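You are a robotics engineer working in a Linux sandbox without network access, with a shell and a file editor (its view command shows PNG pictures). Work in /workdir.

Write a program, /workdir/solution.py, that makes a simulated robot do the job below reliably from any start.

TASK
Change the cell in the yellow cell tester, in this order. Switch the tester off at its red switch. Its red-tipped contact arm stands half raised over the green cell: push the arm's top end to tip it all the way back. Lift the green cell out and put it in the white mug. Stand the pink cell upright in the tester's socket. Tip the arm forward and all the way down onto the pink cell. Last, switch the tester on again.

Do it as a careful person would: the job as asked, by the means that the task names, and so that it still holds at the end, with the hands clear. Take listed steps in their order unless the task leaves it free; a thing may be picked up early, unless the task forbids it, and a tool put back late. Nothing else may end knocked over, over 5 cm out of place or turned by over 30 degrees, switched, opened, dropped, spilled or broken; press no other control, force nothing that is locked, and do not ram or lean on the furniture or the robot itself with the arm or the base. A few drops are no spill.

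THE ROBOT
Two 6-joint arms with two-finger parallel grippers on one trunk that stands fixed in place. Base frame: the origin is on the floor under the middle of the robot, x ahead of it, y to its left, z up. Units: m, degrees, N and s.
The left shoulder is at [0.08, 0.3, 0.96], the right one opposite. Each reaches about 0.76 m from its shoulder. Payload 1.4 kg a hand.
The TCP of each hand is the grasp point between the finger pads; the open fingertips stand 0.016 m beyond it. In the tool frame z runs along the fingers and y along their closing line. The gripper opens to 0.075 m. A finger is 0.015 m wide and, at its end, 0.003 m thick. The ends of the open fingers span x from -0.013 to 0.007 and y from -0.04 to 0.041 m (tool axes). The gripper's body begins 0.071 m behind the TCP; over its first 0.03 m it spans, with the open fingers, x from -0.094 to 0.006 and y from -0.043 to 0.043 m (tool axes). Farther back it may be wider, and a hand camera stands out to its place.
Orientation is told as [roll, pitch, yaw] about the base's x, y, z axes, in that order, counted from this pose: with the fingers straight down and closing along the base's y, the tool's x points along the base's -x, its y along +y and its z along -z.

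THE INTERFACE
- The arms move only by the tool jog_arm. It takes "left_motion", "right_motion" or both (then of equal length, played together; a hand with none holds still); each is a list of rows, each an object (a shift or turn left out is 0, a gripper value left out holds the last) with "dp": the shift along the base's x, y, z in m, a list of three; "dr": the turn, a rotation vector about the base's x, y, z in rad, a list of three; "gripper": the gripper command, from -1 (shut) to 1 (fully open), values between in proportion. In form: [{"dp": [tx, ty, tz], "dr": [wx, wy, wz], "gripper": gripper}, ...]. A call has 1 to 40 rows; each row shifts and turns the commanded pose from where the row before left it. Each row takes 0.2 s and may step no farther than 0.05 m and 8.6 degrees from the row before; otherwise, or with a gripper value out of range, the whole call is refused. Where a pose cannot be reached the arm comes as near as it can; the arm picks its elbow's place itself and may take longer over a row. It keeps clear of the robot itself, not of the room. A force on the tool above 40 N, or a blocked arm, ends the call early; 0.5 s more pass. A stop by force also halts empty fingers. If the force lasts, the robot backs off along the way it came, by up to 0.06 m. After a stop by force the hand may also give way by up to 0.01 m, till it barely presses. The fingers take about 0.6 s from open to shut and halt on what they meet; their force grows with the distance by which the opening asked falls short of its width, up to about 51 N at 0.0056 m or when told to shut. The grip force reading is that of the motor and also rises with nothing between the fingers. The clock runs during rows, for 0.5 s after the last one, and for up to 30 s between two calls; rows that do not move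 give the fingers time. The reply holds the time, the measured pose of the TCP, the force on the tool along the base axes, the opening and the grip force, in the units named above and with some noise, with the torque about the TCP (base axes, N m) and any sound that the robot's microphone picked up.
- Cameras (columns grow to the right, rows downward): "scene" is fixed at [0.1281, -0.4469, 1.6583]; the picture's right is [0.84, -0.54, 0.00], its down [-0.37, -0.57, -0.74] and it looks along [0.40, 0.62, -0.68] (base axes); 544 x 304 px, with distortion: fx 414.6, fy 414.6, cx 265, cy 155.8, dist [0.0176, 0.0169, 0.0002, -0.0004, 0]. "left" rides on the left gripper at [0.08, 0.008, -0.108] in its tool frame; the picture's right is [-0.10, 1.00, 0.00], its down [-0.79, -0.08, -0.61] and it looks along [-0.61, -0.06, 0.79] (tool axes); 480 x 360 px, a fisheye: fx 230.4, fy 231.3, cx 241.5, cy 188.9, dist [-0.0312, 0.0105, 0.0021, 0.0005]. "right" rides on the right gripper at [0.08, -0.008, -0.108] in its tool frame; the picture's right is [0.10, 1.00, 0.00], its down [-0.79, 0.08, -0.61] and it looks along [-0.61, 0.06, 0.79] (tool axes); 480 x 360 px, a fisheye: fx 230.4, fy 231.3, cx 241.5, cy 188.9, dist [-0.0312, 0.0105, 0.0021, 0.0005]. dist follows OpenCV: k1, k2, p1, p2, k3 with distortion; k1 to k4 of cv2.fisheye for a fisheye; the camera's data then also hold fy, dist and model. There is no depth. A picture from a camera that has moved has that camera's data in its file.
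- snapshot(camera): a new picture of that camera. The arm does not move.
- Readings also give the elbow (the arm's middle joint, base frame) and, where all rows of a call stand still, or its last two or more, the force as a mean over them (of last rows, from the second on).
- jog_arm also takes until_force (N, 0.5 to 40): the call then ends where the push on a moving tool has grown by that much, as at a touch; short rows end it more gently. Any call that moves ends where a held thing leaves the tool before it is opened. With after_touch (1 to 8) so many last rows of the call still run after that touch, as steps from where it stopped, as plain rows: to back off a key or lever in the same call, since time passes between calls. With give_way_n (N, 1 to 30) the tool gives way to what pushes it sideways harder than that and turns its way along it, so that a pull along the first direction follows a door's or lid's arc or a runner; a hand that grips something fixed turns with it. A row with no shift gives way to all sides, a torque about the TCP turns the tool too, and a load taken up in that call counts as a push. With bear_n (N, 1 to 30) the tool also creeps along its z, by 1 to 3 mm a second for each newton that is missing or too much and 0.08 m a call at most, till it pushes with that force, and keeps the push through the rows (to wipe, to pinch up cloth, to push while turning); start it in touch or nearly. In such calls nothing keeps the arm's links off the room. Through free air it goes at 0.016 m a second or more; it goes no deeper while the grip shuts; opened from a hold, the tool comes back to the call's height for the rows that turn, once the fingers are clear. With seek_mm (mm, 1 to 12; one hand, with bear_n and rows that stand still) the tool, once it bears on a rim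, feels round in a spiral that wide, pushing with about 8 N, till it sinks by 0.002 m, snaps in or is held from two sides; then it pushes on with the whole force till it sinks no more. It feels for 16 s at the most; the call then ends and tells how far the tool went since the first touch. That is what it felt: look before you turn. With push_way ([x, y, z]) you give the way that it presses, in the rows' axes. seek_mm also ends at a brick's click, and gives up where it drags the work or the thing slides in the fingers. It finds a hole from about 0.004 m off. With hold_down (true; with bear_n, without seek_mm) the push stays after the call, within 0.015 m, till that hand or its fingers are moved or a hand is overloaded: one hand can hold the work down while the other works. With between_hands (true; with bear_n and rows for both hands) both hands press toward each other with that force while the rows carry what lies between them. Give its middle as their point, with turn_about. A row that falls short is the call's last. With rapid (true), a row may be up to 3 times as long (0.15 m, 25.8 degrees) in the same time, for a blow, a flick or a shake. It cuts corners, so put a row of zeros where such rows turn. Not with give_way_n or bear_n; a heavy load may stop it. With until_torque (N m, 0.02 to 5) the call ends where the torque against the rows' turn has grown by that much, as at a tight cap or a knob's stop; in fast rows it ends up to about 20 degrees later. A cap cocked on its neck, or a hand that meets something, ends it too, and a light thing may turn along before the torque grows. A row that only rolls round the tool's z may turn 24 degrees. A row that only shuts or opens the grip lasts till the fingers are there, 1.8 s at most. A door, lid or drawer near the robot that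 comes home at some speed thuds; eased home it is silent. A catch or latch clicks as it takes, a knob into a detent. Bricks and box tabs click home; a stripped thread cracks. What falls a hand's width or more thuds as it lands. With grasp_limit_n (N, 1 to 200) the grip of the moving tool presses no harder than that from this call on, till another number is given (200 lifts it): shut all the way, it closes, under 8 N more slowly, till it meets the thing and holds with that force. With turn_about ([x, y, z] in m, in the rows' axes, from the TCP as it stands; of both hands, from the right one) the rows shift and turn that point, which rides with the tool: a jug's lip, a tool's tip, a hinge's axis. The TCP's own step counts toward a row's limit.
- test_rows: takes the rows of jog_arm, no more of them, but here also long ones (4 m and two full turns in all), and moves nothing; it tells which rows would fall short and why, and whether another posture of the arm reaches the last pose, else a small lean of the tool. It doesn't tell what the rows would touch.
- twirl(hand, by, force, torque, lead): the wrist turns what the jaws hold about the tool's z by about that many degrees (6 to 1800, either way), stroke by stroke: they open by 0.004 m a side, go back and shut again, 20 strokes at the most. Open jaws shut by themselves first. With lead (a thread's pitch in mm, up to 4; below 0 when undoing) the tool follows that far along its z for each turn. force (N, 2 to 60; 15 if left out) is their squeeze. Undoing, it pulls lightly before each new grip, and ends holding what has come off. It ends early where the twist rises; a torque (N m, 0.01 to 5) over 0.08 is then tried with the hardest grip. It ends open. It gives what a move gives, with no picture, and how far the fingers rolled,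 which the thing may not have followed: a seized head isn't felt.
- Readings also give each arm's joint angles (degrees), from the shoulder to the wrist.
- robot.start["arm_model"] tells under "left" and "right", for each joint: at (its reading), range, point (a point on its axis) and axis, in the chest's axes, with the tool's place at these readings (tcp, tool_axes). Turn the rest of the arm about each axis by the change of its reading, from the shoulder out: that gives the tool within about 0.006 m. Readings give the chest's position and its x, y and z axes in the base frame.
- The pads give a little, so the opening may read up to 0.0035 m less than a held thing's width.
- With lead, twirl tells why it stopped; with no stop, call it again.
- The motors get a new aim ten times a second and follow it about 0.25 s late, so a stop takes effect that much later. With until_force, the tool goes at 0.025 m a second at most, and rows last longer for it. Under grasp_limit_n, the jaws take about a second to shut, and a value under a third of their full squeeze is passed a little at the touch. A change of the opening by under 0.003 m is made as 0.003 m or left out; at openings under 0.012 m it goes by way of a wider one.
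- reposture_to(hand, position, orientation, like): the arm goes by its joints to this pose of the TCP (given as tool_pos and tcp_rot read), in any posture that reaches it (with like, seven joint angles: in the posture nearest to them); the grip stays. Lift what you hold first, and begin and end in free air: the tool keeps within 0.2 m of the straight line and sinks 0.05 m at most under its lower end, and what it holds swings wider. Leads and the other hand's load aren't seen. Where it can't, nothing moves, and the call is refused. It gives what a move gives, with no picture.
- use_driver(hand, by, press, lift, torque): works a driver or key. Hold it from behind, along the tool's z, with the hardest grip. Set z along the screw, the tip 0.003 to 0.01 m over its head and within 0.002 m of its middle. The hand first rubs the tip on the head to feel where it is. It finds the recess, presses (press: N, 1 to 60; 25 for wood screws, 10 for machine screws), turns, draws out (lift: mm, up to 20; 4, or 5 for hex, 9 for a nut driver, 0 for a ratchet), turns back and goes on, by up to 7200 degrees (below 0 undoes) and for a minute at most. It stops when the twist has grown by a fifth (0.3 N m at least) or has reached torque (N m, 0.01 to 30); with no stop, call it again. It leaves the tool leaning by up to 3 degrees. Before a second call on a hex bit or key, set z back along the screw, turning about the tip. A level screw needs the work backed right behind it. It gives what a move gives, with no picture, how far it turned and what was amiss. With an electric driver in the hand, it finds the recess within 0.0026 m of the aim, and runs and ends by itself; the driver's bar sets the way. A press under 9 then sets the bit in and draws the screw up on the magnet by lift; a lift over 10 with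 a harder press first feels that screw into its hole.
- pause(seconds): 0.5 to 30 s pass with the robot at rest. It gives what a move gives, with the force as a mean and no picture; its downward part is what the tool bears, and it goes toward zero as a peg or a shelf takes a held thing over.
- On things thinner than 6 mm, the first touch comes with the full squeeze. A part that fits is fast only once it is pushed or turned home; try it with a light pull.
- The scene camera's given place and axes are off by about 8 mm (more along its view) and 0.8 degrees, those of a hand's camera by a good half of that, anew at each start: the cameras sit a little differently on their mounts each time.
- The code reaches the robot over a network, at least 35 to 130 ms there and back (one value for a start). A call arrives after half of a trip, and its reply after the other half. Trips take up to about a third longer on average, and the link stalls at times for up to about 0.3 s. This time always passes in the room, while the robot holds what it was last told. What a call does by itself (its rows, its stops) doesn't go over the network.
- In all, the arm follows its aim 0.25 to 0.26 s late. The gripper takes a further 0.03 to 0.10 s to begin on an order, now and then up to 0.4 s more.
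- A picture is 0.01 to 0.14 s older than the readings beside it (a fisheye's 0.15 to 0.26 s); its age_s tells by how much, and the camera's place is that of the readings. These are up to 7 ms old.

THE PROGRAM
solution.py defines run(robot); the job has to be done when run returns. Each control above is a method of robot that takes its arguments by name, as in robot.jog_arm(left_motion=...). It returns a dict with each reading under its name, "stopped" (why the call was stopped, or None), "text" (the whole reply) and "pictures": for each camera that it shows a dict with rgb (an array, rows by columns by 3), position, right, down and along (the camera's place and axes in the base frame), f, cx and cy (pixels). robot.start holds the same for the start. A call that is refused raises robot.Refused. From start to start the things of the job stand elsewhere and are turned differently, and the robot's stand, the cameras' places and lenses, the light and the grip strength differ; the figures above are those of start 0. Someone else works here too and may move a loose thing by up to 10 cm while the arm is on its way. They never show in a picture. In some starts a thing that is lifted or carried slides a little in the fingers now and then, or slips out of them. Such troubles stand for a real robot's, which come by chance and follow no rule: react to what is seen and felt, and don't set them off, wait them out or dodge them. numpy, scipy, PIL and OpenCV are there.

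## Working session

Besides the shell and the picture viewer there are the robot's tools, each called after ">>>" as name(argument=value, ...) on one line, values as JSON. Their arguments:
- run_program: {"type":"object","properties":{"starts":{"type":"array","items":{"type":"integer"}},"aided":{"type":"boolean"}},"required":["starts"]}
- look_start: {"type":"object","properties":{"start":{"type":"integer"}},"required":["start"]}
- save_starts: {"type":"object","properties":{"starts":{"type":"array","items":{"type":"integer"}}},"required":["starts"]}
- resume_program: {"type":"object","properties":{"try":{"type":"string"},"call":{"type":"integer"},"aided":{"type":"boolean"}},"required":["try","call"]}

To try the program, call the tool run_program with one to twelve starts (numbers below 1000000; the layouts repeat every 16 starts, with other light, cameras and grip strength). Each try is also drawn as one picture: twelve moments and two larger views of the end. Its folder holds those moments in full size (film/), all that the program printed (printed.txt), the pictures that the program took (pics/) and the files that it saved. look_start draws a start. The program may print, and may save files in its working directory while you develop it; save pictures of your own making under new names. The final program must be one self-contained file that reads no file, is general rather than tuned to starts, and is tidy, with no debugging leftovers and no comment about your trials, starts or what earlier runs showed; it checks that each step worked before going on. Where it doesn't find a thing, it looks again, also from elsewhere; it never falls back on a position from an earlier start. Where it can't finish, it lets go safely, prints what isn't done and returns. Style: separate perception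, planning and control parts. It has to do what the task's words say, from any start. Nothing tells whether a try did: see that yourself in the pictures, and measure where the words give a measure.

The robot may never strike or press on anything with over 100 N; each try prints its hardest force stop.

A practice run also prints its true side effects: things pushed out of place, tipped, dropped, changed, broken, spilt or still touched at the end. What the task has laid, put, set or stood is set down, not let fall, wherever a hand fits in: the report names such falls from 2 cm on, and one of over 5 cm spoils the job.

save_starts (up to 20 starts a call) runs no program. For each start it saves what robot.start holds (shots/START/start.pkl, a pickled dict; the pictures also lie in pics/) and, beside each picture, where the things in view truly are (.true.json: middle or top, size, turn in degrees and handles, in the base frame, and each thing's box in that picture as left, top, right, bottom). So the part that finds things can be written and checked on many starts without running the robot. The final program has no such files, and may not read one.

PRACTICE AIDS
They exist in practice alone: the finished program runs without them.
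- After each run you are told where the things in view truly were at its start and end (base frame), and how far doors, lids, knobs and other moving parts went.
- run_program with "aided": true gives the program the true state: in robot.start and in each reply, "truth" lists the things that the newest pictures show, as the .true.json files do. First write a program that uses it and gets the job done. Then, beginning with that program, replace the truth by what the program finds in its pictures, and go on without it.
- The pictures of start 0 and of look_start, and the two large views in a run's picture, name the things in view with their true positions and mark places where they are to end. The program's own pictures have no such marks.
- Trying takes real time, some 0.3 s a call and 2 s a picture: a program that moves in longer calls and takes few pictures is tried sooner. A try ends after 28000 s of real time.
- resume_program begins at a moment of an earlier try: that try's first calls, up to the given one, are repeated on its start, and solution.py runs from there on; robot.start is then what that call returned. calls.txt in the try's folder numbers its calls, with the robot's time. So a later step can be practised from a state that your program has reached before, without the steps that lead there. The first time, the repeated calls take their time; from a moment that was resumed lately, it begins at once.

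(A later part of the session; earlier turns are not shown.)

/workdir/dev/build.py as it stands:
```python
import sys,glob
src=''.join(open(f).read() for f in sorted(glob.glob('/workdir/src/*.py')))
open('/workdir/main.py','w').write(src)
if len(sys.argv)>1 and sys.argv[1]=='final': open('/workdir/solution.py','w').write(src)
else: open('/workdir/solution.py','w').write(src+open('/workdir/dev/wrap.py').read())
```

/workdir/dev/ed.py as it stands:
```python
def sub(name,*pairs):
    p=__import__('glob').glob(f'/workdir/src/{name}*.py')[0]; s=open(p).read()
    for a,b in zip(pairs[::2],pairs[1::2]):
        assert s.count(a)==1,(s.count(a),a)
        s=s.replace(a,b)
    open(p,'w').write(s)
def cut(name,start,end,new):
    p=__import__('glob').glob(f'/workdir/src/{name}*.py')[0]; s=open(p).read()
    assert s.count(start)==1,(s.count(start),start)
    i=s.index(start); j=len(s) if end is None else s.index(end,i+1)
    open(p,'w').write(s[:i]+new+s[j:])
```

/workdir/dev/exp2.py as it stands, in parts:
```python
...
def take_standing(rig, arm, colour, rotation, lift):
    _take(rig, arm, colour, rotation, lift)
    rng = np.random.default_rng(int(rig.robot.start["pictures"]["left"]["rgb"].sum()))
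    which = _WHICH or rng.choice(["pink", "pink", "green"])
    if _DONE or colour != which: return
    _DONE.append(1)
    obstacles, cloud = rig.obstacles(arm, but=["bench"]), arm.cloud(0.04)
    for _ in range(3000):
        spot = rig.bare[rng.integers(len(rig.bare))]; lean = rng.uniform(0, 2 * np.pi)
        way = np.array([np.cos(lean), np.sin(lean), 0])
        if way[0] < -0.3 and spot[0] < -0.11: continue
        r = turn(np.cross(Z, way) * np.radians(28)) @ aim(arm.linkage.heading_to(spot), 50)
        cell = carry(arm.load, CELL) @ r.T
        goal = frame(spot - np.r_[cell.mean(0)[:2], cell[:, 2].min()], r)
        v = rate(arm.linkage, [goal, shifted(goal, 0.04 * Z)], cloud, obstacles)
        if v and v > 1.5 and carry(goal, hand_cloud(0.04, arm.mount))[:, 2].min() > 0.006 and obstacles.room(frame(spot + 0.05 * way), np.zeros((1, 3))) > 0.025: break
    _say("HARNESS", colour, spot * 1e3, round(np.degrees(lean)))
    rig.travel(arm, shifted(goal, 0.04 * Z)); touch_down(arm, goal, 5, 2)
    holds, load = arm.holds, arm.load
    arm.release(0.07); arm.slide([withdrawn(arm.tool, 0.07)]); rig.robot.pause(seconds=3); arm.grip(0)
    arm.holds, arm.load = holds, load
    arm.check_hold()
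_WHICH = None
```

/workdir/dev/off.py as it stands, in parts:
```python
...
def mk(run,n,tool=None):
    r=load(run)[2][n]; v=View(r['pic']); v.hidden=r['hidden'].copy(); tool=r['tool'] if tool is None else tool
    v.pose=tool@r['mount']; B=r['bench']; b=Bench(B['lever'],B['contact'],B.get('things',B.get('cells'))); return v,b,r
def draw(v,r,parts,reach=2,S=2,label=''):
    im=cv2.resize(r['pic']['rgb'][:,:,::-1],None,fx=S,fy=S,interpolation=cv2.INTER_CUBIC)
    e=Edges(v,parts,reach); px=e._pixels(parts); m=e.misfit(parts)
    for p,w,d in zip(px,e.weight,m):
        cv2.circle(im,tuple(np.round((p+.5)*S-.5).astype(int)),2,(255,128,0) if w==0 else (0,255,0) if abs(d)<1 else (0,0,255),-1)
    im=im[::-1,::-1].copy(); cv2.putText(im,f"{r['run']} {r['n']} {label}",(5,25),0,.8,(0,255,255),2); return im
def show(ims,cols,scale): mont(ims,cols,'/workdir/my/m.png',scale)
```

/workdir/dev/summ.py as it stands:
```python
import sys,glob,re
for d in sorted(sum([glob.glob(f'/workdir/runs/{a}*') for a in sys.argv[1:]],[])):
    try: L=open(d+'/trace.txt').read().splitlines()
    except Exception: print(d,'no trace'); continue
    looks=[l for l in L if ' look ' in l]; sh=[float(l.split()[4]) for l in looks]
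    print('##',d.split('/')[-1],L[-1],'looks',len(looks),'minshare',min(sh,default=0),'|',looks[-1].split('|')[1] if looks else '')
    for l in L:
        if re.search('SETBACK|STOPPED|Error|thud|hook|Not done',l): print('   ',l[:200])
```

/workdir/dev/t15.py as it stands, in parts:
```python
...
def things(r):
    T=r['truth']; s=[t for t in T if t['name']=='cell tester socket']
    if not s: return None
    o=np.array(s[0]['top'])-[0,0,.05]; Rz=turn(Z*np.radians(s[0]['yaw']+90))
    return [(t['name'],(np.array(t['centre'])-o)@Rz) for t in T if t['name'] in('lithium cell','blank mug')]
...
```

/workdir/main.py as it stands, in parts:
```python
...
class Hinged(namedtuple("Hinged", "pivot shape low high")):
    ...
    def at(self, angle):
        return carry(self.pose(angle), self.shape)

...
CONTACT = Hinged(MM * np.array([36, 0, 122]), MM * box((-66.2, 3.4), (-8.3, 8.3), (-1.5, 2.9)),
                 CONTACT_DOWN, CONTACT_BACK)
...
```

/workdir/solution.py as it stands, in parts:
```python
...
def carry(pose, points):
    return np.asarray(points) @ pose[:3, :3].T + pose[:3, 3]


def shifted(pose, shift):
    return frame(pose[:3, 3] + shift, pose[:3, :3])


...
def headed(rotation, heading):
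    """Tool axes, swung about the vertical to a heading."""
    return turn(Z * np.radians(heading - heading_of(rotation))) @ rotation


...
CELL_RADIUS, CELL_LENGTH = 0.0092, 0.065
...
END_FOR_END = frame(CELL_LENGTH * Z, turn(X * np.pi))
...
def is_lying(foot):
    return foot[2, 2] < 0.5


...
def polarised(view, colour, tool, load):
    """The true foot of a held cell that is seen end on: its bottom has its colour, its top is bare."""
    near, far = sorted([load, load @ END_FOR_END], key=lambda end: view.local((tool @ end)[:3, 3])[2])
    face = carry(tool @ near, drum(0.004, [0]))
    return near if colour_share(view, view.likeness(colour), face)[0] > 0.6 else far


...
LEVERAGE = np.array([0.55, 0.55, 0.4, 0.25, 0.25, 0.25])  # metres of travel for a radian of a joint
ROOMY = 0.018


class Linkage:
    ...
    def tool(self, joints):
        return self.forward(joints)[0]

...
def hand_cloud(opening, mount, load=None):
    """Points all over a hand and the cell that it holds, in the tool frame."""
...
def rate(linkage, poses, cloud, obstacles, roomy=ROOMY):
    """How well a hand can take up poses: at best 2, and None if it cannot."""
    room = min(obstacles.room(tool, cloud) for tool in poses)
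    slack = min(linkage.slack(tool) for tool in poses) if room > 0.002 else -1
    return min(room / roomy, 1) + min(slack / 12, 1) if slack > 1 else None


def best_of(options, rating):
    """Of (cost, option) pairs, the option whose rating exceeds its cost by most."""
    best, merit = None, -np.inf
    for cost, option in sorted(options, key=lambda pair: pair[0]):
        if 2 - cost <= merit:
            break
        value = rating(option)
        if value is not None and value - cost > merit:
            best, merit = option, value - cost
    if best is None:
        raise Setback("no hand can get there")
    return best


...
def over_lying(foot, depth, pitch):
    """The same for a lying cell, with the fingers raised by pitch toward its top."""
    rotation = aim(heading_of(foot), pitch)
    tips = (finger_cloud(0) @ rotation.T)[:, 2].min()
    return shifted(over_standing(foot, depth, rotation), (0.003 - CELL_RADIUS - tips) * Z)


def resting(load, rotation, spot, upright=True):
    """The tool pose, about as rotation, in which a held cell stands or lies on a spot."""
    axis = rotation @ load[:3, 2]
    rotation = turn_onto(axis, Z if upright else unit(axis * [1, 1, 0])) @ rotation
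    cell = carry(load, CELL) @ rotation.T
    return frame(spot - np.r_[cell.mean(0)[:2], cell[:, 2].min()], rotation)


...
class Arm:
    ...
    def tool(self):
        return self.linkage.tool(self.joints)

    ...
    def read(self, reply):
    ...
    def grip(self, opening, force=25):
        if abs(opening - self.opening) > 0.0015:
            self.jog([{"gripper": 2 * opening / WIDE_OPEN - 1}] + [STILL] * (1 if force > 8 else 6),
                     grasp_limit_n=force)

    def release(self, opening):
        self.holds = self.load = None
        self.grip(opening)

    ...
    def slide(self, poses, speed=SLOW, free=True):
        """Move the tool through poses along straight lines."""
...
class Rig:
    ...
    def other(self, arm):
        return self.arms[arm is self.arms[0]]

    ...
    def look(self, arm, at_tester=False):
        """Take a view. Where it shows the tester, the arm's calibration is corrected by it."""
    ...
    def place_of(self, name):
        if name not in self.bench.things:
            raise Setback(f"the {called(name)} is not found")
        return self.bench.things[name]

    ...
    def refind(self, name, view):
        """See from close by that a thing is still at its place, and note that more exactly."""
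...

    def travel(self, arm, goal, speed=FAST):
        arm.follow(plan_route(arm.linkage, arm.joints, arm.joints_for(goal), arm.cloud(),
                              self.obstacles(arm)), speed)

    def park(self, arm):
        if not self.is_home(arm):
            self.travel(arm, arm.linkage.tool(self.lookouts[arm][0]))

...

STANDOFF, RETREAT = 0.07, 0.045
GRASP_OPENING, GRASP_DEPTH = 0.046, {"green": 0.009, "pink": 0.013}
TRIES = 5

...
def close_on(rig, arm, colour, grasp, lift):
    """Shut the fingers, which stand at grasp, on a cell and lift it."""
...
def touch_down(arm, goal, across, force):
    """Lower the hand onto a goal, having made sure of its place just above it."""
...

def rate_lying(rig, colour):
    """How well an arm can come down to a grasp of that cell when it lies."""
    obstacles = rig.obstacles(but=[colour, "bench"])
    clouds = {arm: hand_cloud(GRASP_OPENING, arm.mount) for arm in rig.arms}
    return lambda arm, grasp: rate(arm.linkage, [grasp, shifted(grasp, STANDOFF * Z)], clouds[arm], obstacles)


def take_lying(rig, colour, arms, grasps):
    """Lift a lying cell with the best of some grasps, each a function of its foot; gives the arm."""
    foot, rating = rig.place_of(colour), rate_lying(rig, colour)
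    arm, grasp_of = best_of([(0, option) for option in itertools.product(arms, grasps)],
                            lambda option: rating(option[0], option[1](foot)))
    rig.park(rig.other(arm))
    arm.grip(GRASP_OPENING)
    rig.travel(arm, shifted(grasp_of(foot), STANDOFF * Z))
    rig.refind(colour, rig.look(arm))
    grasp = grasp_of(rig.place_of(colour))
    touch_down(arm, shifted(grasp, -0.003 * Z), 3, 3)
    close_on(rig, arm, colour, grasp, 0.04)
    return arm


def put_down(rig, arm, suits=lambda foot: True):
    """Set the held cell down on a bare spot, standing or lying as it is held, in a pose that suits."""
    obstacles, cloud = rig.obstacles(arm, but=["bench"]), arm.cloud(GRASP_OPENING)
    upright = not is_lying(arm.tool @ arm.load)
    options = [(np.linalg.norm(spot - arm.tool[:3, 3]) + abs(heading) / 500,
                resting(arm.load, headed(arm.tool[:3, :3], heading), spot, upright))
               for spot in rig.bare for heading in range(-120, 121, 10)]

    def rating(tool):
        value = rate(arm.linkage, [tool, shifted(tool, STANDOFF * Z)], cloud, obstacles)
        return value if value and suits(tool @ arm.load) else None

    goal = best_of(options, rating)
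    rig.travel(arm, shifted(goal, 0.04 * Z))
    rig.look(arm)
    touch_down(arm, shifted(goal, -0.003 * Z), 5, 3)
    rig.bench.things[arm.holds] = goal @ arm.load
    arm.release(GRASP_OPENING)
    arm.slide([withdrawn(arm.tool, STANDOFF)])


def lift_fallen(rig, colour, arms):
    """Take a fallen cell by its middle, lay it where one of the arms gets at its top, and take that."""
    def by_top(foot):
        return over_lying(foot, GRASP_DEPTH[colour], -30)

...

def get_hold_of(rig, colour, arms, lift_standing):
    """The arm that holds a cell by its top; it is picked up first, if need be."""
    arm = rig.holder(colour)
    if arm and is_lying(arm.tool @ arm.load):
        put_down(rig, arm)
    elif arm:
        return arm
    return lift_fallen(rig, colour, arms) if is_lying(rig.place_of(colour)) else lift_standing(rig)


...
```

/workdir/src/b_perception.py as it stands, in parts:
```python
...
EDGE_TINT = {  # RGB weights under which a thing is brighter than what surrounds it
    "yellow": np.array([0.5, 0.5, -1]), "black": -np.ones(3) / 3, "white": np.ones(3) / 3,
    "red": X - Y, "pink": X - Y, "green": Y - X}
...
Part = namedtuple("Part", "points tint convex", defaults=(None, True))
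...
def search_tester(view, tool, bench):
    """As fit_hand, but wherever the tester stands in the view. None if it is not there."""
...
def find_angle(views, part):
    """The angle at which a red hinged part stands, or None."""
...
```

```bash
cd /workdir && python3 - <<'EOF'
exec(open('/workdir/dev/ed.py').read())
cut('f_','def rate_lying(','def get_hold_of(','''def take_lying(rig, colour, arms, grasps):
    """Lift a lying cell with the best of some (cost, grasp for a foot) pairs; gives the arm."""
    foot, rating = rig.place_of(colour), rig.rate_from_above(colour)
    arm, grasp_for = best_of([(cost, (arm, grasp)) for arm in arms for cost, grasp in grasps],
                             lambda option: rating(option[0], option[1](foot)))
    rig.park(rig.other(arm))
    arm.grip(GRASP_OPENING)
    rig.travel(arm, shifted(grasp_for(foot), HOVER * Z))
    rig.refind(colour, rig.look(arm))
    grasp = grasp_for(rig.place_of(colour))
    touch_down(arm, shifted(grasp, -0.003 * Z), 3, 2)
    close_on(rig, arm, colour, grasp, HOVER)
    return arm


def put_down(rig, arm, rate_foot=lambda foot: 2):
    """Set the held cell down on a bare spot, standing or lying as it is held, where it rates best."""
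    rating, upright = rig.rate_from_above(arm.holds), not is_lying(arm.tool @ arm.load)
    options = [(np.linalg.norm(spot - arm.tool[:3, 3]) + abs(heading) / 500,
                resting(arm.load, headed(arm.tool[:3, :3], heading), spot, upright))
               for spot in rig.bare for heading in range(-120, 121, 10)]

    def rate_both(tool):
        value = rating(arm, tool)
        return value and min(value, rate_foot(tool @ arm.load))

    goal = best_of(options, rate_both)
    rig.travel(arm, shifted(goal, HOVER * Z))
    rig.look(arm)
    touch_down(arm, shifted(goal, -0.003 * Z), 5, 2)
    rig.bench.things[arm.holds] = goal @ arm.load
    arm.release(GRASP_OPENING)
    arm.slide([shifted(arm.tool, HOVER * Z)])


def lift_fallen(rig, colour, arms):
    """Take a fallen cell by its middle, lay it where one of the arms gets at its top, and take that."""
    def by_middle(end, pitch):
        return lambda foot: over_lying(foot @ end, CELL_LENGTH / 2, pitch)

    def by_top(foot):
        return over_lying(foot, GRASP_DEPTH[colour], -30)

    arm = take_lying(rig, colour, rig.arms, [(pitch / 50, by_middle(end, pitch)) for pitch in (10, 20, 30, 40)
                                             for end in (np.eye(4), END_FOR_END)])
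    arm.load = polarised(rig.look(arm), colour, arm.tool, arm.load)
    rating = rig.rate_from_above(colour)
    put_down(rig, arm, lambda foot: max(rating(taker, by_top(foot)) for taker in arms))
    return take_lying(rig, colour, arms, [(0, by_top)])


''')
sub('f_','STANDOFF, RETREAT = 0.07, 0.045\nGRASP_OPENING, GRASP_DEPTH = 0.046, {"green": 0.009, "pink": 0.013}\n','GRASP_DEPTH = {"green": 0.009, "pink": 0.013}\n')
sub('c_','ROOMY = 0.018\n','ROOMY, STANDOFF, RETREAT, HOVER = 0.018, 0.07, 0.045, 0.045\nGRASP_OPENING = 0.046\n',
'at best 2, and None if it cannot','at best 2, and 0 if it cannot','if slack > 1 else None','if slack > 1 else 0',
'if value is not None and value - cost > merit:','if value and value - cost > merit:')
sub('e_','''    def travel(self''','''    def rate_from_above(self, colour):
        """Gives a function that rates how well an arm can come straight down to a cell on the bench."""
        obstacles = self.obstacles(but=[colour, "bench"])
        clouds = {arm: hand_cloud(GRASP_OPENING, arm.mount) for arm in self.arms}
        return lambda arm, tool: rate(arm.linkage, [tool, shifted(tool, HOVER * Z)], clouds[arm], obstacles)

    def travel(self''')
s=open('/workdir/dev/exp2.py').read()
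s=s.replace('if way[0] < -0.3 and spot[0] < -0.11: continue','if way[0] < -0.3 and spot[0] < -0.11 or abs(way[1]) > 0.75: continue').replace('_WHICH = None','_WHICH = None')
s=s.replace('> 0.025: break','> 0.04: break').replace('["pink", "pink", "green"]','["pink", "green"]')
open('/workdir/dev/exp2.py','w').write(s)
EOF
python3 dev/build.py && cat dev/exp2.py >> solution.py && python3 -c "import solution"; grep -n "rate(" src/*.py | cut -c1-150
```

```text
src/c_planning.py:60:    def calibrate(self, joints, tool):
src/c_planning.py:159:def rate(linkage, poses, cloud, obstacles, roomy=ROOMY):
src/e_rig.py:47:            arm.linkage.calibrate(arm.joints, fit.values)
src/e_rig.py:101:            arm.linkage.calibrate(j, tool)
src/e_rig.py:156:        return lambda arm, tool: rate(arm.linkage, [tool, shifted(tool, HOVER * Z)], clouds[arm], obstacles)
src/e_rig.py:191:        self.travel(arm, best_of(options, lambda tool: rate(arm.linkage, [tool], cloud, obstacles, 0.03)))
src/e_rig.py:215:        arm, rotation = best_of(options, lambda option: rate(
src/f_task.py:201:    rotation = best_of(options, lambda r: rate(arm.linkage, [lowest(r), above(r, 0.025)], cloud,
```

```bash
cd /workdir && python3 - <<'EOF'
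exec(open('/workdir/dev/ed.py').read())
cut('e_','    def rate_from_above(','    def travel(','''    def rate_from_above(self, colour):
        """Gives a function that rates how well an arm can come straight down to a cell on the bench."""
        obstacles = self.obstacles(but=[colour, "bench"])
        clouds = {arm: hand_cloud(GRASP_OPENING, arm.mount) for arm in self.arms}

        def rating(arm, tool):
            if carry(tool, clouds[arm])[:, 2].min() < 0:
                return 0
            return rate(arm.linkage, [tool, shifted(tool, HOVER * Z)], clouds[arm], obstacles)

        return rating

''')
EOF
python3 dev/build.py && cat dev/exp2.py >> solution.py && python3 -c "import solution"
```

```text
(no output)
```

>>> run_program(starts=[3,4,5,6,10], aided=true)

```text
start 3: the program ran to its end; ended at 376 s after 172 calls; force stops 0; side effects: none; picture: runs/015_start3/film.png
truly, at the start (base frame, m): cell tester power switch middle [0.556, 0.011, 0.914], turned to 44.0 degrees (shut 0.0, open 44.0); cell tester contact arm middle [0.644, -0.03, 1.004], turned to 44.9 degrees (shut 0.0, open 100.0); lithium cell middle [0.63, -0.03, 0.943], turned 0.0 degrees; blank mug middle [0.615, -0.178, 0.907], turned 0.0 degrees; lithium cell middle [0.607, 0.082, 0.893], turned 119.0 degrees; cell tester socket top [0.63, -0.03, 0.91], turned -90.0 degrees; memory stick middle [0.556, -0.249, 0.864], turned -80.0 degrees; memory stick middle [0.537, -0.185, 0.864], turned -74.0 degrees; lithium cell middle [0.55, 0.16, 0.893], turned 0.0 degrees; brass nozzle middle [0.54, -0.5, 0.869], turned 0.0 degrees; unprogrammed circuit board middle [0.56, 0.48, 0.866], turned -83.0 degrees; file dock start button middle [0.674, -0.284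, 0.9], slid to -0.0 (shut 0.0, open 0.004); cell charger power switch middle [0.687, 0.244, 0.905], turned to -0.0 degrees (shut 0.0, open 44.0); pasted circuit board middle [0.56, 0.58, 0.866], turned -90.0 degrees; ball bearing middle [0.54, -0.6, 0.865], turned 0.0 degrees; cell tester middle [0.607, -0.03, 0.918], turned -90.0 degrees
truly, at the end (base frame, m): cell tester power switch middle [0.556, 0.011, 0.914], turned to 44.0 degrees (shut 0.0, open 44.0); cell tester contact arm middle [0.635, -0.03, 0.982], turned to 0.3 degrees (shut 0.0, open 100.0); blank mug middle [0.615, -0.178, 0.907], turned -1.0 degrees; lithium cell middle [0.631, -0.03, 0.943], turned 153.0 degrees; cell tester socket top [0.63, -0.03, 0.91], turned -90.0 degrees; lithium cell middle [0.55, 0.16, 0.893], turned 0.0 degrees; memory stick middle [0.556, -0.249, 0.864], turned -80.0 degrees; memory stick middle [0.537, -0.185, 0.864], turned -74.0 degrees; file dock start button middle [0.674, -0.284, 0.9], slid to -0.0 (shut 0.0, open 0.004); cell charger power switch middle [0.687, 0.244, 0.905], turned to -0.0 degrees (shut 0.0, open 44.0); brass nozzle middle [0.54, -0.5, 0.869], turned 0.0 degrees; cell tester middle [0.607, -0.03, 0.918], turned -90.0 degrees; unprogrammed circuit board middle [0.56, 0.48, 0.866], turned -83.0 degrees; programming jig start button middle [0.679, 0.41, 0.9], slid to -0.0 (shut 0.0, open 0.004); cell charger middle [0.757, 0.2, 0.918], turned -90.0 degrees; cell charger left contact arm middle [0.828, 0.245, 1.014], turned to 100.0 degrees (shut 0.0, open 100.0)
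truly, parts that move: cell tester power switch turns from 0 (shut) to 44 (open) degrees: 44 at the start, -0 to 44 on the way, 44 at the end; cell tester contact arm turns from 0 (shut) to 100 (open) degrees: 44.9 at the start, 0.1 to 100 on the way, 0.3 at the end; file dock start button slides from 0 (shut) to 4 (open) mm: -0 at the start, -0 to -0 on the way, -0 at the end; cell charger power switch turns from 0 (shut) to 44 (open) degrees: -0 at the start, -0 to -0 on the way, -0 at the end; programming jig start button slides from 0 (shut) to 4 (open) mm: -0 at the start, -0 to -0 on the way, -0 at the end; electronics bench second drawer slides from 0 (shut) to 340 (open) mm: 0 at the start, 0 to 0 on the way, 0 at the end; cell charger right contact arm turns from 0 (shut) to 100 (open) degrees: 100 at the start, 100 to 100 on the way, 100 at the end; cell charger left contact arm turns from 0 (shut) to 100 (open) degrees: 100 at the start, 100 to 100 on the way, 100 at the end

start 4: the program ran to its end; ended at 368 s after 185 calls; force stops 0; side effects: none; picture: runs/015_start4/film.png
truly, at the start (base frame, m): cell tester power switch middle [0.556, 0.011, 0.914], turned to 44.0 degrees (shut 0.0, open 44.0); cell tester contact arm middle [0.644, -0.03, 1.004], turned to 44.9 degrees (shut 0.0, open 100.0); lithium cell middle [0.63, -0.03, 0.943], turned 0.0 degrees; blank mug middle [0.615, -0.178, 0.907], turned 0.0 degrees; lithium cell middle [0.512, 0.211, 0.893], turned 141.0 degrees; cell tester socket top [0.63, -0.03, 0.91], turned -90.0 degrees; memory stick middle [0.556, -0.249, 0.864], turned -80.0 degrees; memory stick middle [0.537, -0.185, 0.864], turned -74.0 degrees; lithium cell middle [0.55, 0.16, 0.893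], turned 0.0 degrees; brass nozzle middle [0.54, -0.5, 0.869], turned 0.0 degrees; unprogrammed circuit board middle [0.56, 0.48, 0.866], turned -83.0 degrees; cell charger power switch middle [0.687, 0.244, 0.905], turned to -0.0 degrees (shut 0.0, open 44.0); programming jig start button middle [0.679, 0.41, 0.9], slid to -0.0 (shut 0.0, open 0.004); pasted circuit board middle [0.56, 0.58, 0.866], turned -90.0 degrees; ball bearing middle [0.54, -0.6, 0.865], turned 0.0 degrees; cell tester middle [0.607, -0.03, 0.918], turned -90.0 degrees
truly, at the end (base frame, m): cell tester power switch middle [0.554, 0.01, 0.914], turned to 44.0 degrees (shut 0.0, open 44.0); cell tester contact arm middle [0.634, -0.029, 0.982], turned to 0.3 degrees (shut 0.0, open 100.0); blank mug middle [0.614, -0.178, 0.907], turned 0.0 degrees; lithium cell middle [0.629, -0.03, 0.943], turned 117.0 degrees; cell tester socket top [0.629, -0.029, 0.91], turned -89.0 degrees; lithium cell middle [0.55, 0.16, 0.893], turned 0.0 degrees; memory stick middle [0.537, -0.185, 0.864], turned -74.0 degrees; memory stick middle [0.556, -0.249, 0.864], turned -80.0 degrees; cell charger power switch middle [0.687, 0.244, 0.905], turned to -0.0 degrees (shut 0.0, open 44.0); file dock start button middle [0.674, -0.284, 0.9], slid to -0.0 (shut 0.0, open 0.004); unprogrammed circuit board middle [0.56, 0.48, 0.866], turned -83.0 degrees; programming jig start button middle [0.679, 0.41, 0.9], slid to -0.0 (shut 0.0, open 0.004); cell tester middle [0.606, -0.03, 0.918], turned -89.0 degrees; brass nozzle middle [0.54, -0.5, 0.869], turned 0.0 degrees; cell charger middle [0.757, 0.2, 0.918], turned -90.0 degrees; cell charger left contact arm middle [0.828, 0.245, 1.014], turned to 100.0 degrees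 (shut 0.0, open 100.0)
truly, parts that move: cell tester power switch turns from 0 (shut) to 44 (open) degrees: 44 at the start, -0 to 44 on the way, 44 at the end; cell tester contact arm turns from 0 (shut) to 100 (open) degrees: 44.9 at the start, 0.1 to 99.5 on the way, 0.3 at the end; cell charger power switch turns from 0 (shut) to 44 (open) degrees: -0 at the start, -0 to -0 on the way, -0 at the end; programming jig start button slides from 0 (shut) to 4 (open) mm: -0 at the start, -0 to -0 on the way, -0 at the end; cell charger left contact arm turns from 0 (shut) to 100 (open) degrees: 100 at the start, 100 to 100 on the way, 100 at the end; file dock start button slides from 0 (shut) to 4 (open) mm: -0 at the start, -0 to -0 on the way, -0 at the end; electronics bench second drawer slides from 0 (shut) to 340 (open) mm: 0 at the start, 0 to 0 on the way, 0 at the end; cell charger right contact arm turns from 0 (shut) to 100 (open) degrees: 100 at the start, 100 to 100 on the way, 100 at the end

start 5: the program ran to its end; ended at 375 s after 179 calls; force stops 0; side effects: none; picture: runs/015_start5/film.png
truly, at the start (base frame, m): cell tester power switch middle [0.556, 0.011, 0.914], turned to 44.0 degrees (shut 0.0, open 44.0); cell tester contact arm middle [0.644, -0.03, 1.004], turned to 44.9 degrees (shut 0.0, open 100.0); lithium cell middle [0.63, -0.03, 0.943], turned 0.0 degrees; blank mug middle [0.615, -0.178, 0.907], turned 0.0 degrees; lithium cell middle [0.596, 0.26, 0.893], turned 113.0 degrees; cell tester socket top [0.63, -0.03, 0.91], turned -90.0 degrees; memory stick middle [0.556, -0.249, 0.864], turned -80.0 degrees; memory stick middle [0.537, -0.185, 0.864], turned -74.0 degrees; lithium cell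 middle [0.55, 0.16, 0.893], turned 0.0 degrees; unprogrammed circuit board middle [0.56, 0.48, 0.866], turned -83.0 degrees; brass nozzle middle [0.54, -0.5, 0.869], turned 0.0 degrees; file dock start button middle [0.674, -0.284, 0.9], slid to -0.0 (shut 0.0, open 0.004); cell charger power switch middle [0.687, 0.244, 0.905], turned to -0.0 degrees (shut 0.0, open 44.0); programming jig start button middle [0.679, 0.41, 0.9], slid to -0.0 (shut 0.0, open 0.004); pasted circuit board middle [0.56, 0.58, 0.866], turned -90.0 degrees; ball bearing middle [0.54, -0.6, 0.865], turned 0.0 degrees
truly, at the end (base frame, m): cell tester power switch middle [0.556, 0.011, 0.914], turned to 44.0 degrees (shut 0.0, open 44.0); cell tester contact arm middle [0.635, -0.03, 0.982], turned to 0.3 degrees (shut 0.0, open 100.0); lithium cell middle [0.63, -0.157, 0.898], turned 26.0 degrees; blank mug middle [0.615, -0.178, 0.907], turned 0.0 degrees; lithium cell middle [0.63, -0.03, 0.943], turned 86.0 degrees; cell tester socket top [0.63, -0.03, 0.91], turned -90.0 degrees; lithium cell middle [0.55, 0.16, 0.893], turned 0.0 degrees; memory stick middle [0.53, -0.185, 0.864], turned -68.0 degrees; memory stick middle [0.557, -0.248, 0.864], turned -80.0 degrees; cell charger power switch middle [0.687, 0.244, 0.905], turned to -0.0 degrees (shut 0.0, open 44.0); file dock start button middle [0.674, -0.284, 0.9], slid to -0.0 (shut 0.0, open 0.004); unprogrammed circuit board middle [0.56, 0.48, 0.866], turned -83.0 degrees; programming jig start button middle [0.679, 0.41, 0.9], slid to -0.0 (shut 0.0, open 0.004); cell tester middle [0.607, -0.03, 0.918], turned -90.0 degrees; brass nozzle middle [0.54, -0.5, 0.869], turned 0.0 degrees; cell charger middle [0.757, 0.2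, 0.918], turned -90.0 degrees
truly, parts that move: cell tester power switch turns from 0 (shut) to 44 (open) degrees: 44 at the start, -0 to 44 on the way, 44 at the end; cell tester contact arm turns from 0 (shut) to 100 (open) degrees: 44.9 at the start, 0.1 to 100 on the way, 0.3 at the end; file dock start button slides from 0 (shut) to 4 (open) mm: -0 at the start, -0 to -0 on the way, -0 at the end; cell charger power switch turns from 0 (shut) to 44 (open) degrees: -0 at the start, -0 to -0 on the way, -0 at the end; programming jig start button slides from 0 (shut) to 4 (open) mm: -0 at the start, -0 to -0 on the way, -0 at the end; electronics bench second drawer slides from 0 (shut) to 340 (open) mm: 0 at the start, 0 to 0 on the way, 0 at the end; cell charger right contact arm turns from 0 (shut) to 100 (open) degrees: 100 at the start, 100 to 100 on the way, 100 at the end; cell charger left contact arm turns from 0 (shut) to 100 (open) degrees: 100 at the start, 100 to 100 on the way, 100 at the end

start 6: the program ran to its end; ended at 383 s after 186 calls; force stops 0; side effects: none; picture: runs/015_start6/film.png
truly, at the start (base frame, m): cell tester power switch middle [0.556, 0.011, 0.914], turned to 44.0 degrees (shut 0.0, open 44.0); cell tester contact arm middle [0.644, -0.03, 1.004], turned to 44.9 degrees (shut 0.0, open 100.0); lithium cell middle [0.63, -0.03, 0.943], turned 0.0 degrees; blank mug middle [0.615, -0.178, 0.907], turned 0.0 degrees; lithium cell middle [0.488, 0.051, 0.893], turned 90.0 degrees; cell tester socket top [0.63, -0.03, 0.91], turned -90.0 degrees; memory stick middle [0.556, -0.249, 0.864], turned -80.0 degrees; memory stick middle [0.537, -0.185, 0.864], turned -74.0 degrees; lithium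 cell middle [0.55, 0.16, 0.893], turned 0.0 degrees; unprogrammed circuit board middle [0.56, 0.48, 0.866], turned -83.0 degrees; brass nozzle middle [0.54, -0.5, 0.869], turned 0.0 degrees; file dock start button middle [0.674, -0.284, 0.9], slid to -0.0 (shut 0.0, open 0.004); cell charger power switch middle [0.687, 0.244, 0.905], turned to -0.0 degrees (shut 0.0, open 44.0); programming jig start button middle [0.679, 0.41, 0.9], slid to -0.0 (shut 0.0, open 0.004); pasted circuit board middle [0.56, 0.58, 0.866], turned -90.0 degrees; ball bearing middle [0.54, -0.6, 0.865], turned 0.0 degrees
truly, at the end (base frame, m): cell tester power switch middle [0.557, 0.011, 0.914], turned to 44.0 degrees (shut 0.0, open 44.0); cell tester contact arm middle [0.635, -0.03, 0.982], turned to 0.3 degrees (shut 0.0, open 100.0); lithium cell middle [0.628, -0.156, 0.897], turned 2.0 degrees; blank mug middle [0.615, -0.178, 0.907], turned 0.0 degrees; lithium cell middle [0.632, -0.03, 0.943], turned 76.0 degrees; cell tester socket top [0.631, -0.03, 0.91], turned -90.0 degrees; lithium cell middle [0.55, 0.16, 0.893], turned 0.0 degrees; memory stick middle [0.537, -0.185, 0.864], turned -74.0 degrees; memory stick middle [0.56, -0.248, 0.864], turned -78.0 degrees; file dock start button middle [0.674, -0.284, 0.9], slid to -0.0 (shut 0.0, open 0.004); cell charger power switch middle [0.687, 0.244, 0.905], turned to -0.0 degrees (shut 0.0, open 44.0); unprogrammed circuit board middle [0.56, 0.48, 0.866], turned -83.0 degrees; programming jig start button middle [0.679, 0.41, 0.9], slid to -0.0 (shut 0.0, open 0.004); cell tester middle [0.608, -0.03, 0.918], turned -90.0 degrees; brass nozzle middle [0.54, -0.5, 0.869], turned 0.0 degrees; cell charger middle [0.757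, 0.2, 0.918], turned -90.0 degrees
truly, parts that move: cell tester power switch turns from 0 (shut) to 44 (open) degrees: 44 at the start, -0 to 44 on the way, 44 at the end; cell tester contact arm turns from 0 (shut) to 100 (open) degrees: 44.9 at the start, 0.1 to 100 on the way, 0.3 at the end; file dock start button slides from 0 (shut) to 4 (open) mm: -0 at the start, -0 to -0 on the way, -0 at the end; cell charger power switch turns from 0 (shut) to 44 (open) degrees: -0 at the start, -0 to -0 on the way, -0 at the end; programming jig start button slides from 0 (shut) to 4 (open) mm: -0 at the start, -0 to -0 on the way, -0 at the end; electronics bench second drawer slides from 0 (shut) to 340 (open) mm: 0 at the start, 0 to 0 on the way, 0 at the end; cell charger right contact arm turns from 0 (shut) to 100 (open) degrees: 100 at the start, 100 to 100 on the way, 100 at the end; cell charger left contact arm turns from 0 (shut) to 100 (open) degrees: 100 at the start, 100 to 100 on the way, 100 at the end

start 10: the program ran to its end; ended at 370 s after 165 calls; force stops 0; side effects: cell tipped; picture: runs/015_start10/film.png
truly, at the start (base frame, m): cell tester power switch middle [0.606, 0.111, 0.914], turned to 44.0 degrees (shut 0.0, open 44.0); cell tester contact arm middle [0.694, 0.07, 1.004], turned to 44.9 degrees (shut 0.0, open 100.0); lithium cell middle [0.68, 0.07, 0.943], turned 0.0 degrees; blank mug middle [0.665, -0.078, 0.907], turned 0.0 degrees; lithium cell middle [0.575, 0.345, 0.893], turned -86.0 degrees; cell tester socket top [0.68, 0.07, 0.91], turned -90.0 degrees; lithium cell middle [0.6, 0.26, 0.893], turned 0.0 degrees; brass nozzle middle [0.59, -0.4, 0.869], turned 0.0 degrees; memory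 stick middle [0.606, -0.149, 0.864], turned -80.0 degrees; ball bearing middle [0.59, -0.5, 0.865], turned 0.0 degrees; memory stick middle [0.587, -0.085, 0.864], turned -74.0 degrees; cell charger power switch middle [0.737, 0.344, 0.905], turned to -0.0 degrees (shut 0.0, open 44.0); file dock start button middle [0.724, -0.184, 0.9], slid to -0.0 (shut 0.0, open 0.004); cell tester middle [0.657, 0.07, 0.918], turned -90.0 degrees; unprogrammed circuit board middle [0.61, 0.58, 0.866], turned -83.0 degrees; electronics bench second drawer middle [0.692, 0.12, 0.746], slid to 0.0 (shut 0.0, open 0.34)
truly, at the end (base frame, m): cell tester power switch middle [0.597, 0.111, 0.905], turned to -0.0 degrees (shut 0.0, open 44.0); cell tester contact arm middle [0.721, 0.07, 1.013], turned to 100.0 degrees (shut 0.0, open 100.0); blank mug middle [0.665, -0.078, 0.907], turned -1.0 degrees; lithium cell middle [0.555, 0.27, 0.869], turned -96.0 degrees; cell tester socket top [0.68, 0.07, 0.91], turned -90.0 degrees; lithium cell middle [0.6, 0.26, 0.893], turned 0.0 degrees; memory stick middle [0.606, -0.149, 0.864], turned -80.0 degrees; brass nozzle middle [0.59, -0.4, 0.869], turned 0.0 degrees; memory stick middle [0.587, -0.085, 0.864], turned -74.0 degrees; file dock start button middle [0.724, -0.184, 0.9], slid to -0.0 (shut 0.0, open 0.004); cell tester middle [0.657, 0.07, 0.918], turned -90.0 degrees; cell charger power switch middle [0.737, 0.344, 0.905], turned to -0.0 degrees (shut 0.0, open 44.0); ball bearing middle [0.59, -0.5, 0.865], turned 0.0 degrees; coil winder bobbin middle [0.83, -0.356, 0.97], turned to -0.0 degrees (shut 0.0, open 360.0); cell charger middle [0.807, 0.3, 0.918], turned -90.0 degrees; programming jig start button middle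 [0.729, 0.511, 0.9], slid to -0.0 (shut 0.0, open 0.004)
truly, parts that move: cell tester power switch turns from 0 (shut) to 44 (open) degrees: 44 at the start, -0 to 44 on the way, -0 at the end; cell tester contact arm turns from 0 (shut) to 100 (open) degrees: 44.9 at the start, 44.7 to 100 on the way, 100 at the end; cell charger power switch turns from 0 (shut) to 44 (open) degrees: -0 at the start, -0 to -0 on the way, -0 at the end; file dock start button slides from 0 (shut) to 4 (open) mm: -0 at the start, -0 to -0 on the way, -0 at the end; electronics bench second drawer slides from 0 (shut) to 340 (open) mm: 0 at the start, 0 to 0 on the way, 0 at the end; electronics bench third drawer slides from 0 (shut) to 340 (open) mm: 0 at the start, 0 to 0 on the way, 0 at the end; coil winder bobbin turns from 0 (shut) to 360 (open) degrees: -0 at the start, -0 to -0 on the way, -0 at the end; programming jig start button slides from 0 (shut) to 4 (open) mm: -0 at the start, -0 to -0 on the way, -0 at the end
Stopped, as no hand can get there. Not done: stand the pink cell in the socket; lower the contact arm onto the pink cell; switch the tester on; make sure that it all holds
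```

```bash
cd /workdir && python3 dev/summ.py 015; for r in 3 4 5 6 10; do echo "### $r"; grep -A400 HARNESS runs/015_start$r/trace.txt | grep "HARNESS\|polarity\|lying .* h\|press\|SETB" | sed 's/  */ /g; s/\[ /[/g; s/ \]/]/g' | cut -c1-110 | head -14; done; grep -h "measure contact\|=====\| lit " runs/015_start[345]/trace.txt | sed 's/\[[0-9]*\] //; s/measure contact //; s/===== \(.\{12\}\).*/\n\1:/' | tr '\n' ' ' | cut -c1-1500
```

```text
## 015_start10 [165] end 16:02:20 1177 s real 66 cpu looks 32 minshare 0.85 |  switch=-0.0 arm=100.0 c664,-60,873/90 m665,-78,907 c553,270,913/91 c600,260,893
    [84] SETBACK the pink cell is not in the hand
    [96] SETBACK no hand can get there
    [114] SETBACK no hand can get there
    [134] SETBACK no hand can get there
    [153] SETBACK no hand can get there
## 015_start3 [172] end 16:01:47 1144 s real 37 cpu looks 48 minshare 0.0 |  switch=44.0 arm=0.3 c624,-159,896/36 m615,-178,907 c631,-30,943 c550,160,893
    [74] SETBACK the pink cell is not in the hand
## 015_start4 [185] end 16:02:06 1065 s real 30 cpu looks 52 minshare 0.0 |  switch=44.0 arm=0.3 c625,-157,897/32 m614,-178,907 c629,-30,943 c550,160,893
    [85] SETBACK the pink cell is not in the hand
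## 015_start5 [179] end 16:01:34 1131 s real 33 cpu looks 51 minshare 0.78 |  switch=44.0 arm=0.3 c630,-157,898/19 m615,-178,907 c630,-30,943 c550,160,893
    [47] SETBACK the green cell is not in the hand
## 015_start6 [186] end 16:02:11 1168 s real 32 cpu looks 53 minshare 0.0 |  switch=44.0 arm=0.3 c628,-156,897/25 m615,-178,907 c632,-30,943 c550,160,893
    [52] SETBACK the green cell is not in the hand
### 3
[67] HARNESS pink [-125. 320. 0.] 313
[70] press 0 gap [0.5 -0.1 0.5] 0.2 F[-0.3 0.8 1.2] along -0.5
[74] SETBACK the pink cell is not in the hand
[78] lying pink [-84.9 378.3 9.3] h-25 23 0.79
[81] lying pink [-86.6 378.2 11.] h-26 54 0.98
[83] press 0 gap [0.4 -0.3 -1.1] 0.4 F[3.2 -0.5 4.6] along 1.1
[86] polarity kept
[91] press 1 gap [-0.1 -0.3 -1.3] 0.1 F[5.5 -1. 4.9] along 1.3
[95] lying pink [-116.3 319.2 11.2] h91 51 0.98
[97] press 0 gap [-1.1 -0.4 -0.4] 0.1 F[3.5 0.7 1.8] along 0.4
[116] press 3 gap [0. -0. -1.5] 0.4 F[-4.7 2.9 0.1] along 1.5
[147] press 3 gap [1.2 -0.5 -2.] 0.3 F[-0.5 -1.1 -1.1] along 2.0
[161] press 2 gap [0.6 0.1 0.7] 0.4 F[-2.7 1.8 0.2] along 0.9
### 4
[76] HARNESS pink [-125. 320. 0.] 329
[81] press 2 gap [-3. -0.5 -2.2] 0.9 F[3.3 -0.5 5.2] along 2.2
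[85] SETBACK the pink cell is not in the hand
[89] lying pink [-121.1 324.7 9.] h160 31 1.00
[92] lying pink [-122.6 325.5 11.6] h160 58 1.00
[95] press 1 gap [-0.7 -0.1 -0.8] 0.3 F[-1.4 -0.1 1.7] along 0.8
[98] polarity flipped
[103] press 1 gap [-1.1 -0. -3.5] 0.3 F[1. 0.1 4.] along 3.5
[107] lying pink [-121.3 280.7 18.5] h-110 54 1.00
[109] press 0 gap [-0.3 0.6 0.5] 0.1 F[-1.3 -0.3 0.3] along -0.5
[128] press 0 gap [0.1 1.1 -1.2] 0.6 F[-2.1 0.4 2.] along 1.2
[161] press 1 gap [-0.7 -0.2 -1.1] 0.5 F[5.2 3.5 0.3] along 1.1
[174] press 2 gap [0.9 0.2 2.6] 0.7 F[-5.6 -5. -0.4] along 2.4
### 5
[40] HARNESS green [-125. -240. 0.] 37
[43] press 0 gap [-0.5 0. -0.8] 0.3 F[-0.3 0.3 2.] along 0.8
[47] SETBACK the green cell is not in the hand
[51] lying green [-112.2 -239. 9.2] h24 27 0.87
[54] lying green [-115.5 -237.8 13.3] h27 52 0.90
[56] press 0 gap [-0.7 0.6 -0.4] 0.3 F[-0.1 -0.1 1.9] along 0.4
[59] polarity kept
[64] press 1 gap [-0.9 -1. -2.4] 0.5 F[3.8 0.5 4.6] along 2.4
[68] lying green [-125.3 -199.1 11.8] h111 54 0.96
[72] press 2 gap [-1.7 1.2 -4.3] 1.1 F[-2.6 -1.7 4.6] along 4.3
[82] press 1 gap [-0.5 0.5 1.2] 0.4 F[4.7 1.8 1.] along -1.2
[114] press 0 gap [-0.2 -0.6 -0.8] 0.2 F[-4.8 2. 0.6] along 0.8
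[152] press 2 gap [-0.3 -1.2 -2.3] 0.6 F[4.4 2.1 1.] along 2.3
[168] press 2 gap [0.3 0.2 1.6] 0.5 F[-3.3 1.7 0.1] along 1.4
### 6
[45] HARNESS green [-125. -240. 0.] 18
[48] press 0 gap [-1. -0.1 -0.2] 0.4 F[0.2 -0.4 0.8] along 0.2
[52] SETBACK the green cell is not in the hand
[56] lying green [-149.8 -190. 9.5] h33 13 0.96
[56] lying green [-146.8 -191. 9.3] h35 29 0.94
[59] lying green [-150.2 -192.5 13.] h35 56 1.00
[61] press 0 gap [-0.1 -1.2 -0.1] 0.1 F[1.4 0.1 2.6] along 0.1
[64] polarity kept
[71] press 3 gap [-0.4 0. -2.5] 0.3 F[-0.7 0.1 6.2] along 2.5
[75] lying green [-125.5 -278.1 12.4] h-98 50 0.94
[77] press 0 gap [-0.1 0.4 0.] 0.2 F[0.6 0.6 2.1] along -0.0
[87] press 0 gap [1. -0.1 2.4] 0.1 F[1.1 0.4 1.] along -2.4
[127] press 0 gap [-0.8 -0.2 -1.4] 0.2 F[7.3 4.2 0.5] along 1.4
[160] press 2 gap [-0.2 -1.2 -1.8] 0.7 F[5.1 2.8 0.7] along 1.8
### 10
[72] HARNESS pink [-125. 240. 0.] 5
[80] press 5 gap [-4. -0.5 -3.9] 1.2 F[-4.2 0.5 4.1] along 3.9
[84] SETBACK the pink cell is not in the hand
[88] lying pink [-118.4 239.7 9.3] h5 26 0.93
[91] lying pink [-119. 239.8 10.2] h5 49 0.96
[93] press 0 gap [0.4 -0.4 -0.9] 0.2 F[-2.9 1.2 3.1] along 0.9
[96] polarity kept
[96] SETBACK no hand can get there
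[105] press 1 gap [-1.6 -0.2 -1.7] 0.3 F[1.7 0.6 2.7] along 1.7
[109] lying pink [-124.5 200.5 9.2] h-5 54 0.98
[111] press 0 gap [-1.6 0.8 -1.3] 0.3 F[1.5 0.2 1.1] along 1.3
[114] polarity kept
[114] SETBACK no hand can get there
[125] press 3 gap [-2.3 -0.1 -2.5] 0.9 F[-2.7 -0.2 2.6] along 2.5
46.2  switch the t: lit False lit False 45.7  tip the cont: 45.7 100.0 100.0  put the gree: 100.0  stand the pi: 99.9  stand the pi: 100.0  lower the co: 55.2 55.5 1.2 1.2  switch the t: lit True lit True 1.1  make sure th: 0.7 lit True lit True 46.3  switch the t: lit False lit False 45.7  tip the cont: 44.8 99.1 99.4  put the gree: 99.2  stand the pi: 99.2  stand the pi: 99.5  lower the co: 57.6 57.7 0.6 1.8  switch the t: lit True lit True 2.9  make sure th: 2.5 lit True lit True None  switch the t: lit False lit False 46.1  tip the cont: 45.1 100.0 99.8  put the gree: 99.6  put the gree: 99.4  stand the pi: 99.8  lower the co: 98.4 52.8 54.0 1.4 2.7  switch the t: lit True lit True 1.5  make sure th: 2.4 lit True lit True 
```

```bash
cd /workdir && grep -n -B4 -A1 "measure contact \(98.4\|None\)" runs/015_start5/trace.txt | cut -c1-150; grep -c "measure contact None" runs/01[0-5]*/trace.txt | grep -v ":0"
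```

```text
1-[2] mount True [ 5.4 -1.5  5.6]
2-[4] mount True [-1.6 -5.  -0.2]
3-[5] search (106, 0.9, '[630.9 -35.1 873. ]')
4-[6] search (126, 0.82, '[629.7 -29.6 860.7]')
5:[6] measure contact None
6-[6] find blue [-80.7 190.1  -0. ] 26 0.93
--
216-[132] grip r 0.036 0.0358
217-[133] slide r [-48.5   0.2 183. ] h-0 p72 gap [-0.4 -1.3  2.7] 0.4 F[4.  3.8 1.1]
218-[134] look r 198 0.98 [-0.   0.1 -0.7] 0.7 | switch=-0.0 arm=53.0 c630,-157,898/19 m615,-178,907 c630,-30,943 c550,160,893
219-[135] look l 134 0.92 [-0.5  0.2 -0.4] 0.1 | switch=-0.0 arm=53.0 c630,-157,898/19 m615,-178,907 c630,-30,943 c550,160,893
220:[135] measure contact 98.4
221-[136] travel r [-189.  -220.4  215.7] h21 p38 gap [ 0.2 -0.8 -1.7] 0.8 F[3.2 1.1 2.8]
runs/010_start1000/trace.txt:1
runs/010_start10009/trace.txt:1
runs/010_start12011/trace.txt:1
runs/010_start6005/trace.txt:1
runs/010_start8007/trace.txt:1
runs/011_start21013/trace.txt:1
runs/011_start24016/trace.txt:1
runs/011_start25017/trace.txt:1
runs/011_start26018/trace.txt:1
runs/011_start27019/trace.txt:1
runs/012_start0/trace.txt:1
runs/012_start1/trace.txt:1
runs/012_start5/trace.txt:1
runs/013_start0/trace.txt:1
runs/013_start5/trace.txt:1
runs/014_start0/trace.txt:1
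runs/014_start1/trace.txt:1
runs/015_start10/trace.txt:1
runs/015_start5/trace.txt:1
```

```bash
cd /workdir && cat > dev/t32.py <<'EOF'
exec(open('/workdir/dev/off.py').read())
ims=[]
for n in (134,135):
    v,b,r=mk('015_5',n); ims.append(draw(v,r,[Part(CONTACT.at(53),EDGE_TINT['red']),Part(CONTACT.at(98),EDGE_TINT['red'])])); print(find_angle([v],CONTACT))
for n in (5,6):
    v,b,r=mk('015_5',n); x=search_tester(v,r['tool'],b); v.pose=x.values@r['mount']; ims.append(draw(v,r,[Part(CONTACT.at(45),EDGE_TINT['red'])])); print(find_angle([v],CONTACT))
show(ims,2,.75)
EOF
python3 dev/t32.py
```

```text
14.121158405207877
53.16994403855548
None
None
```

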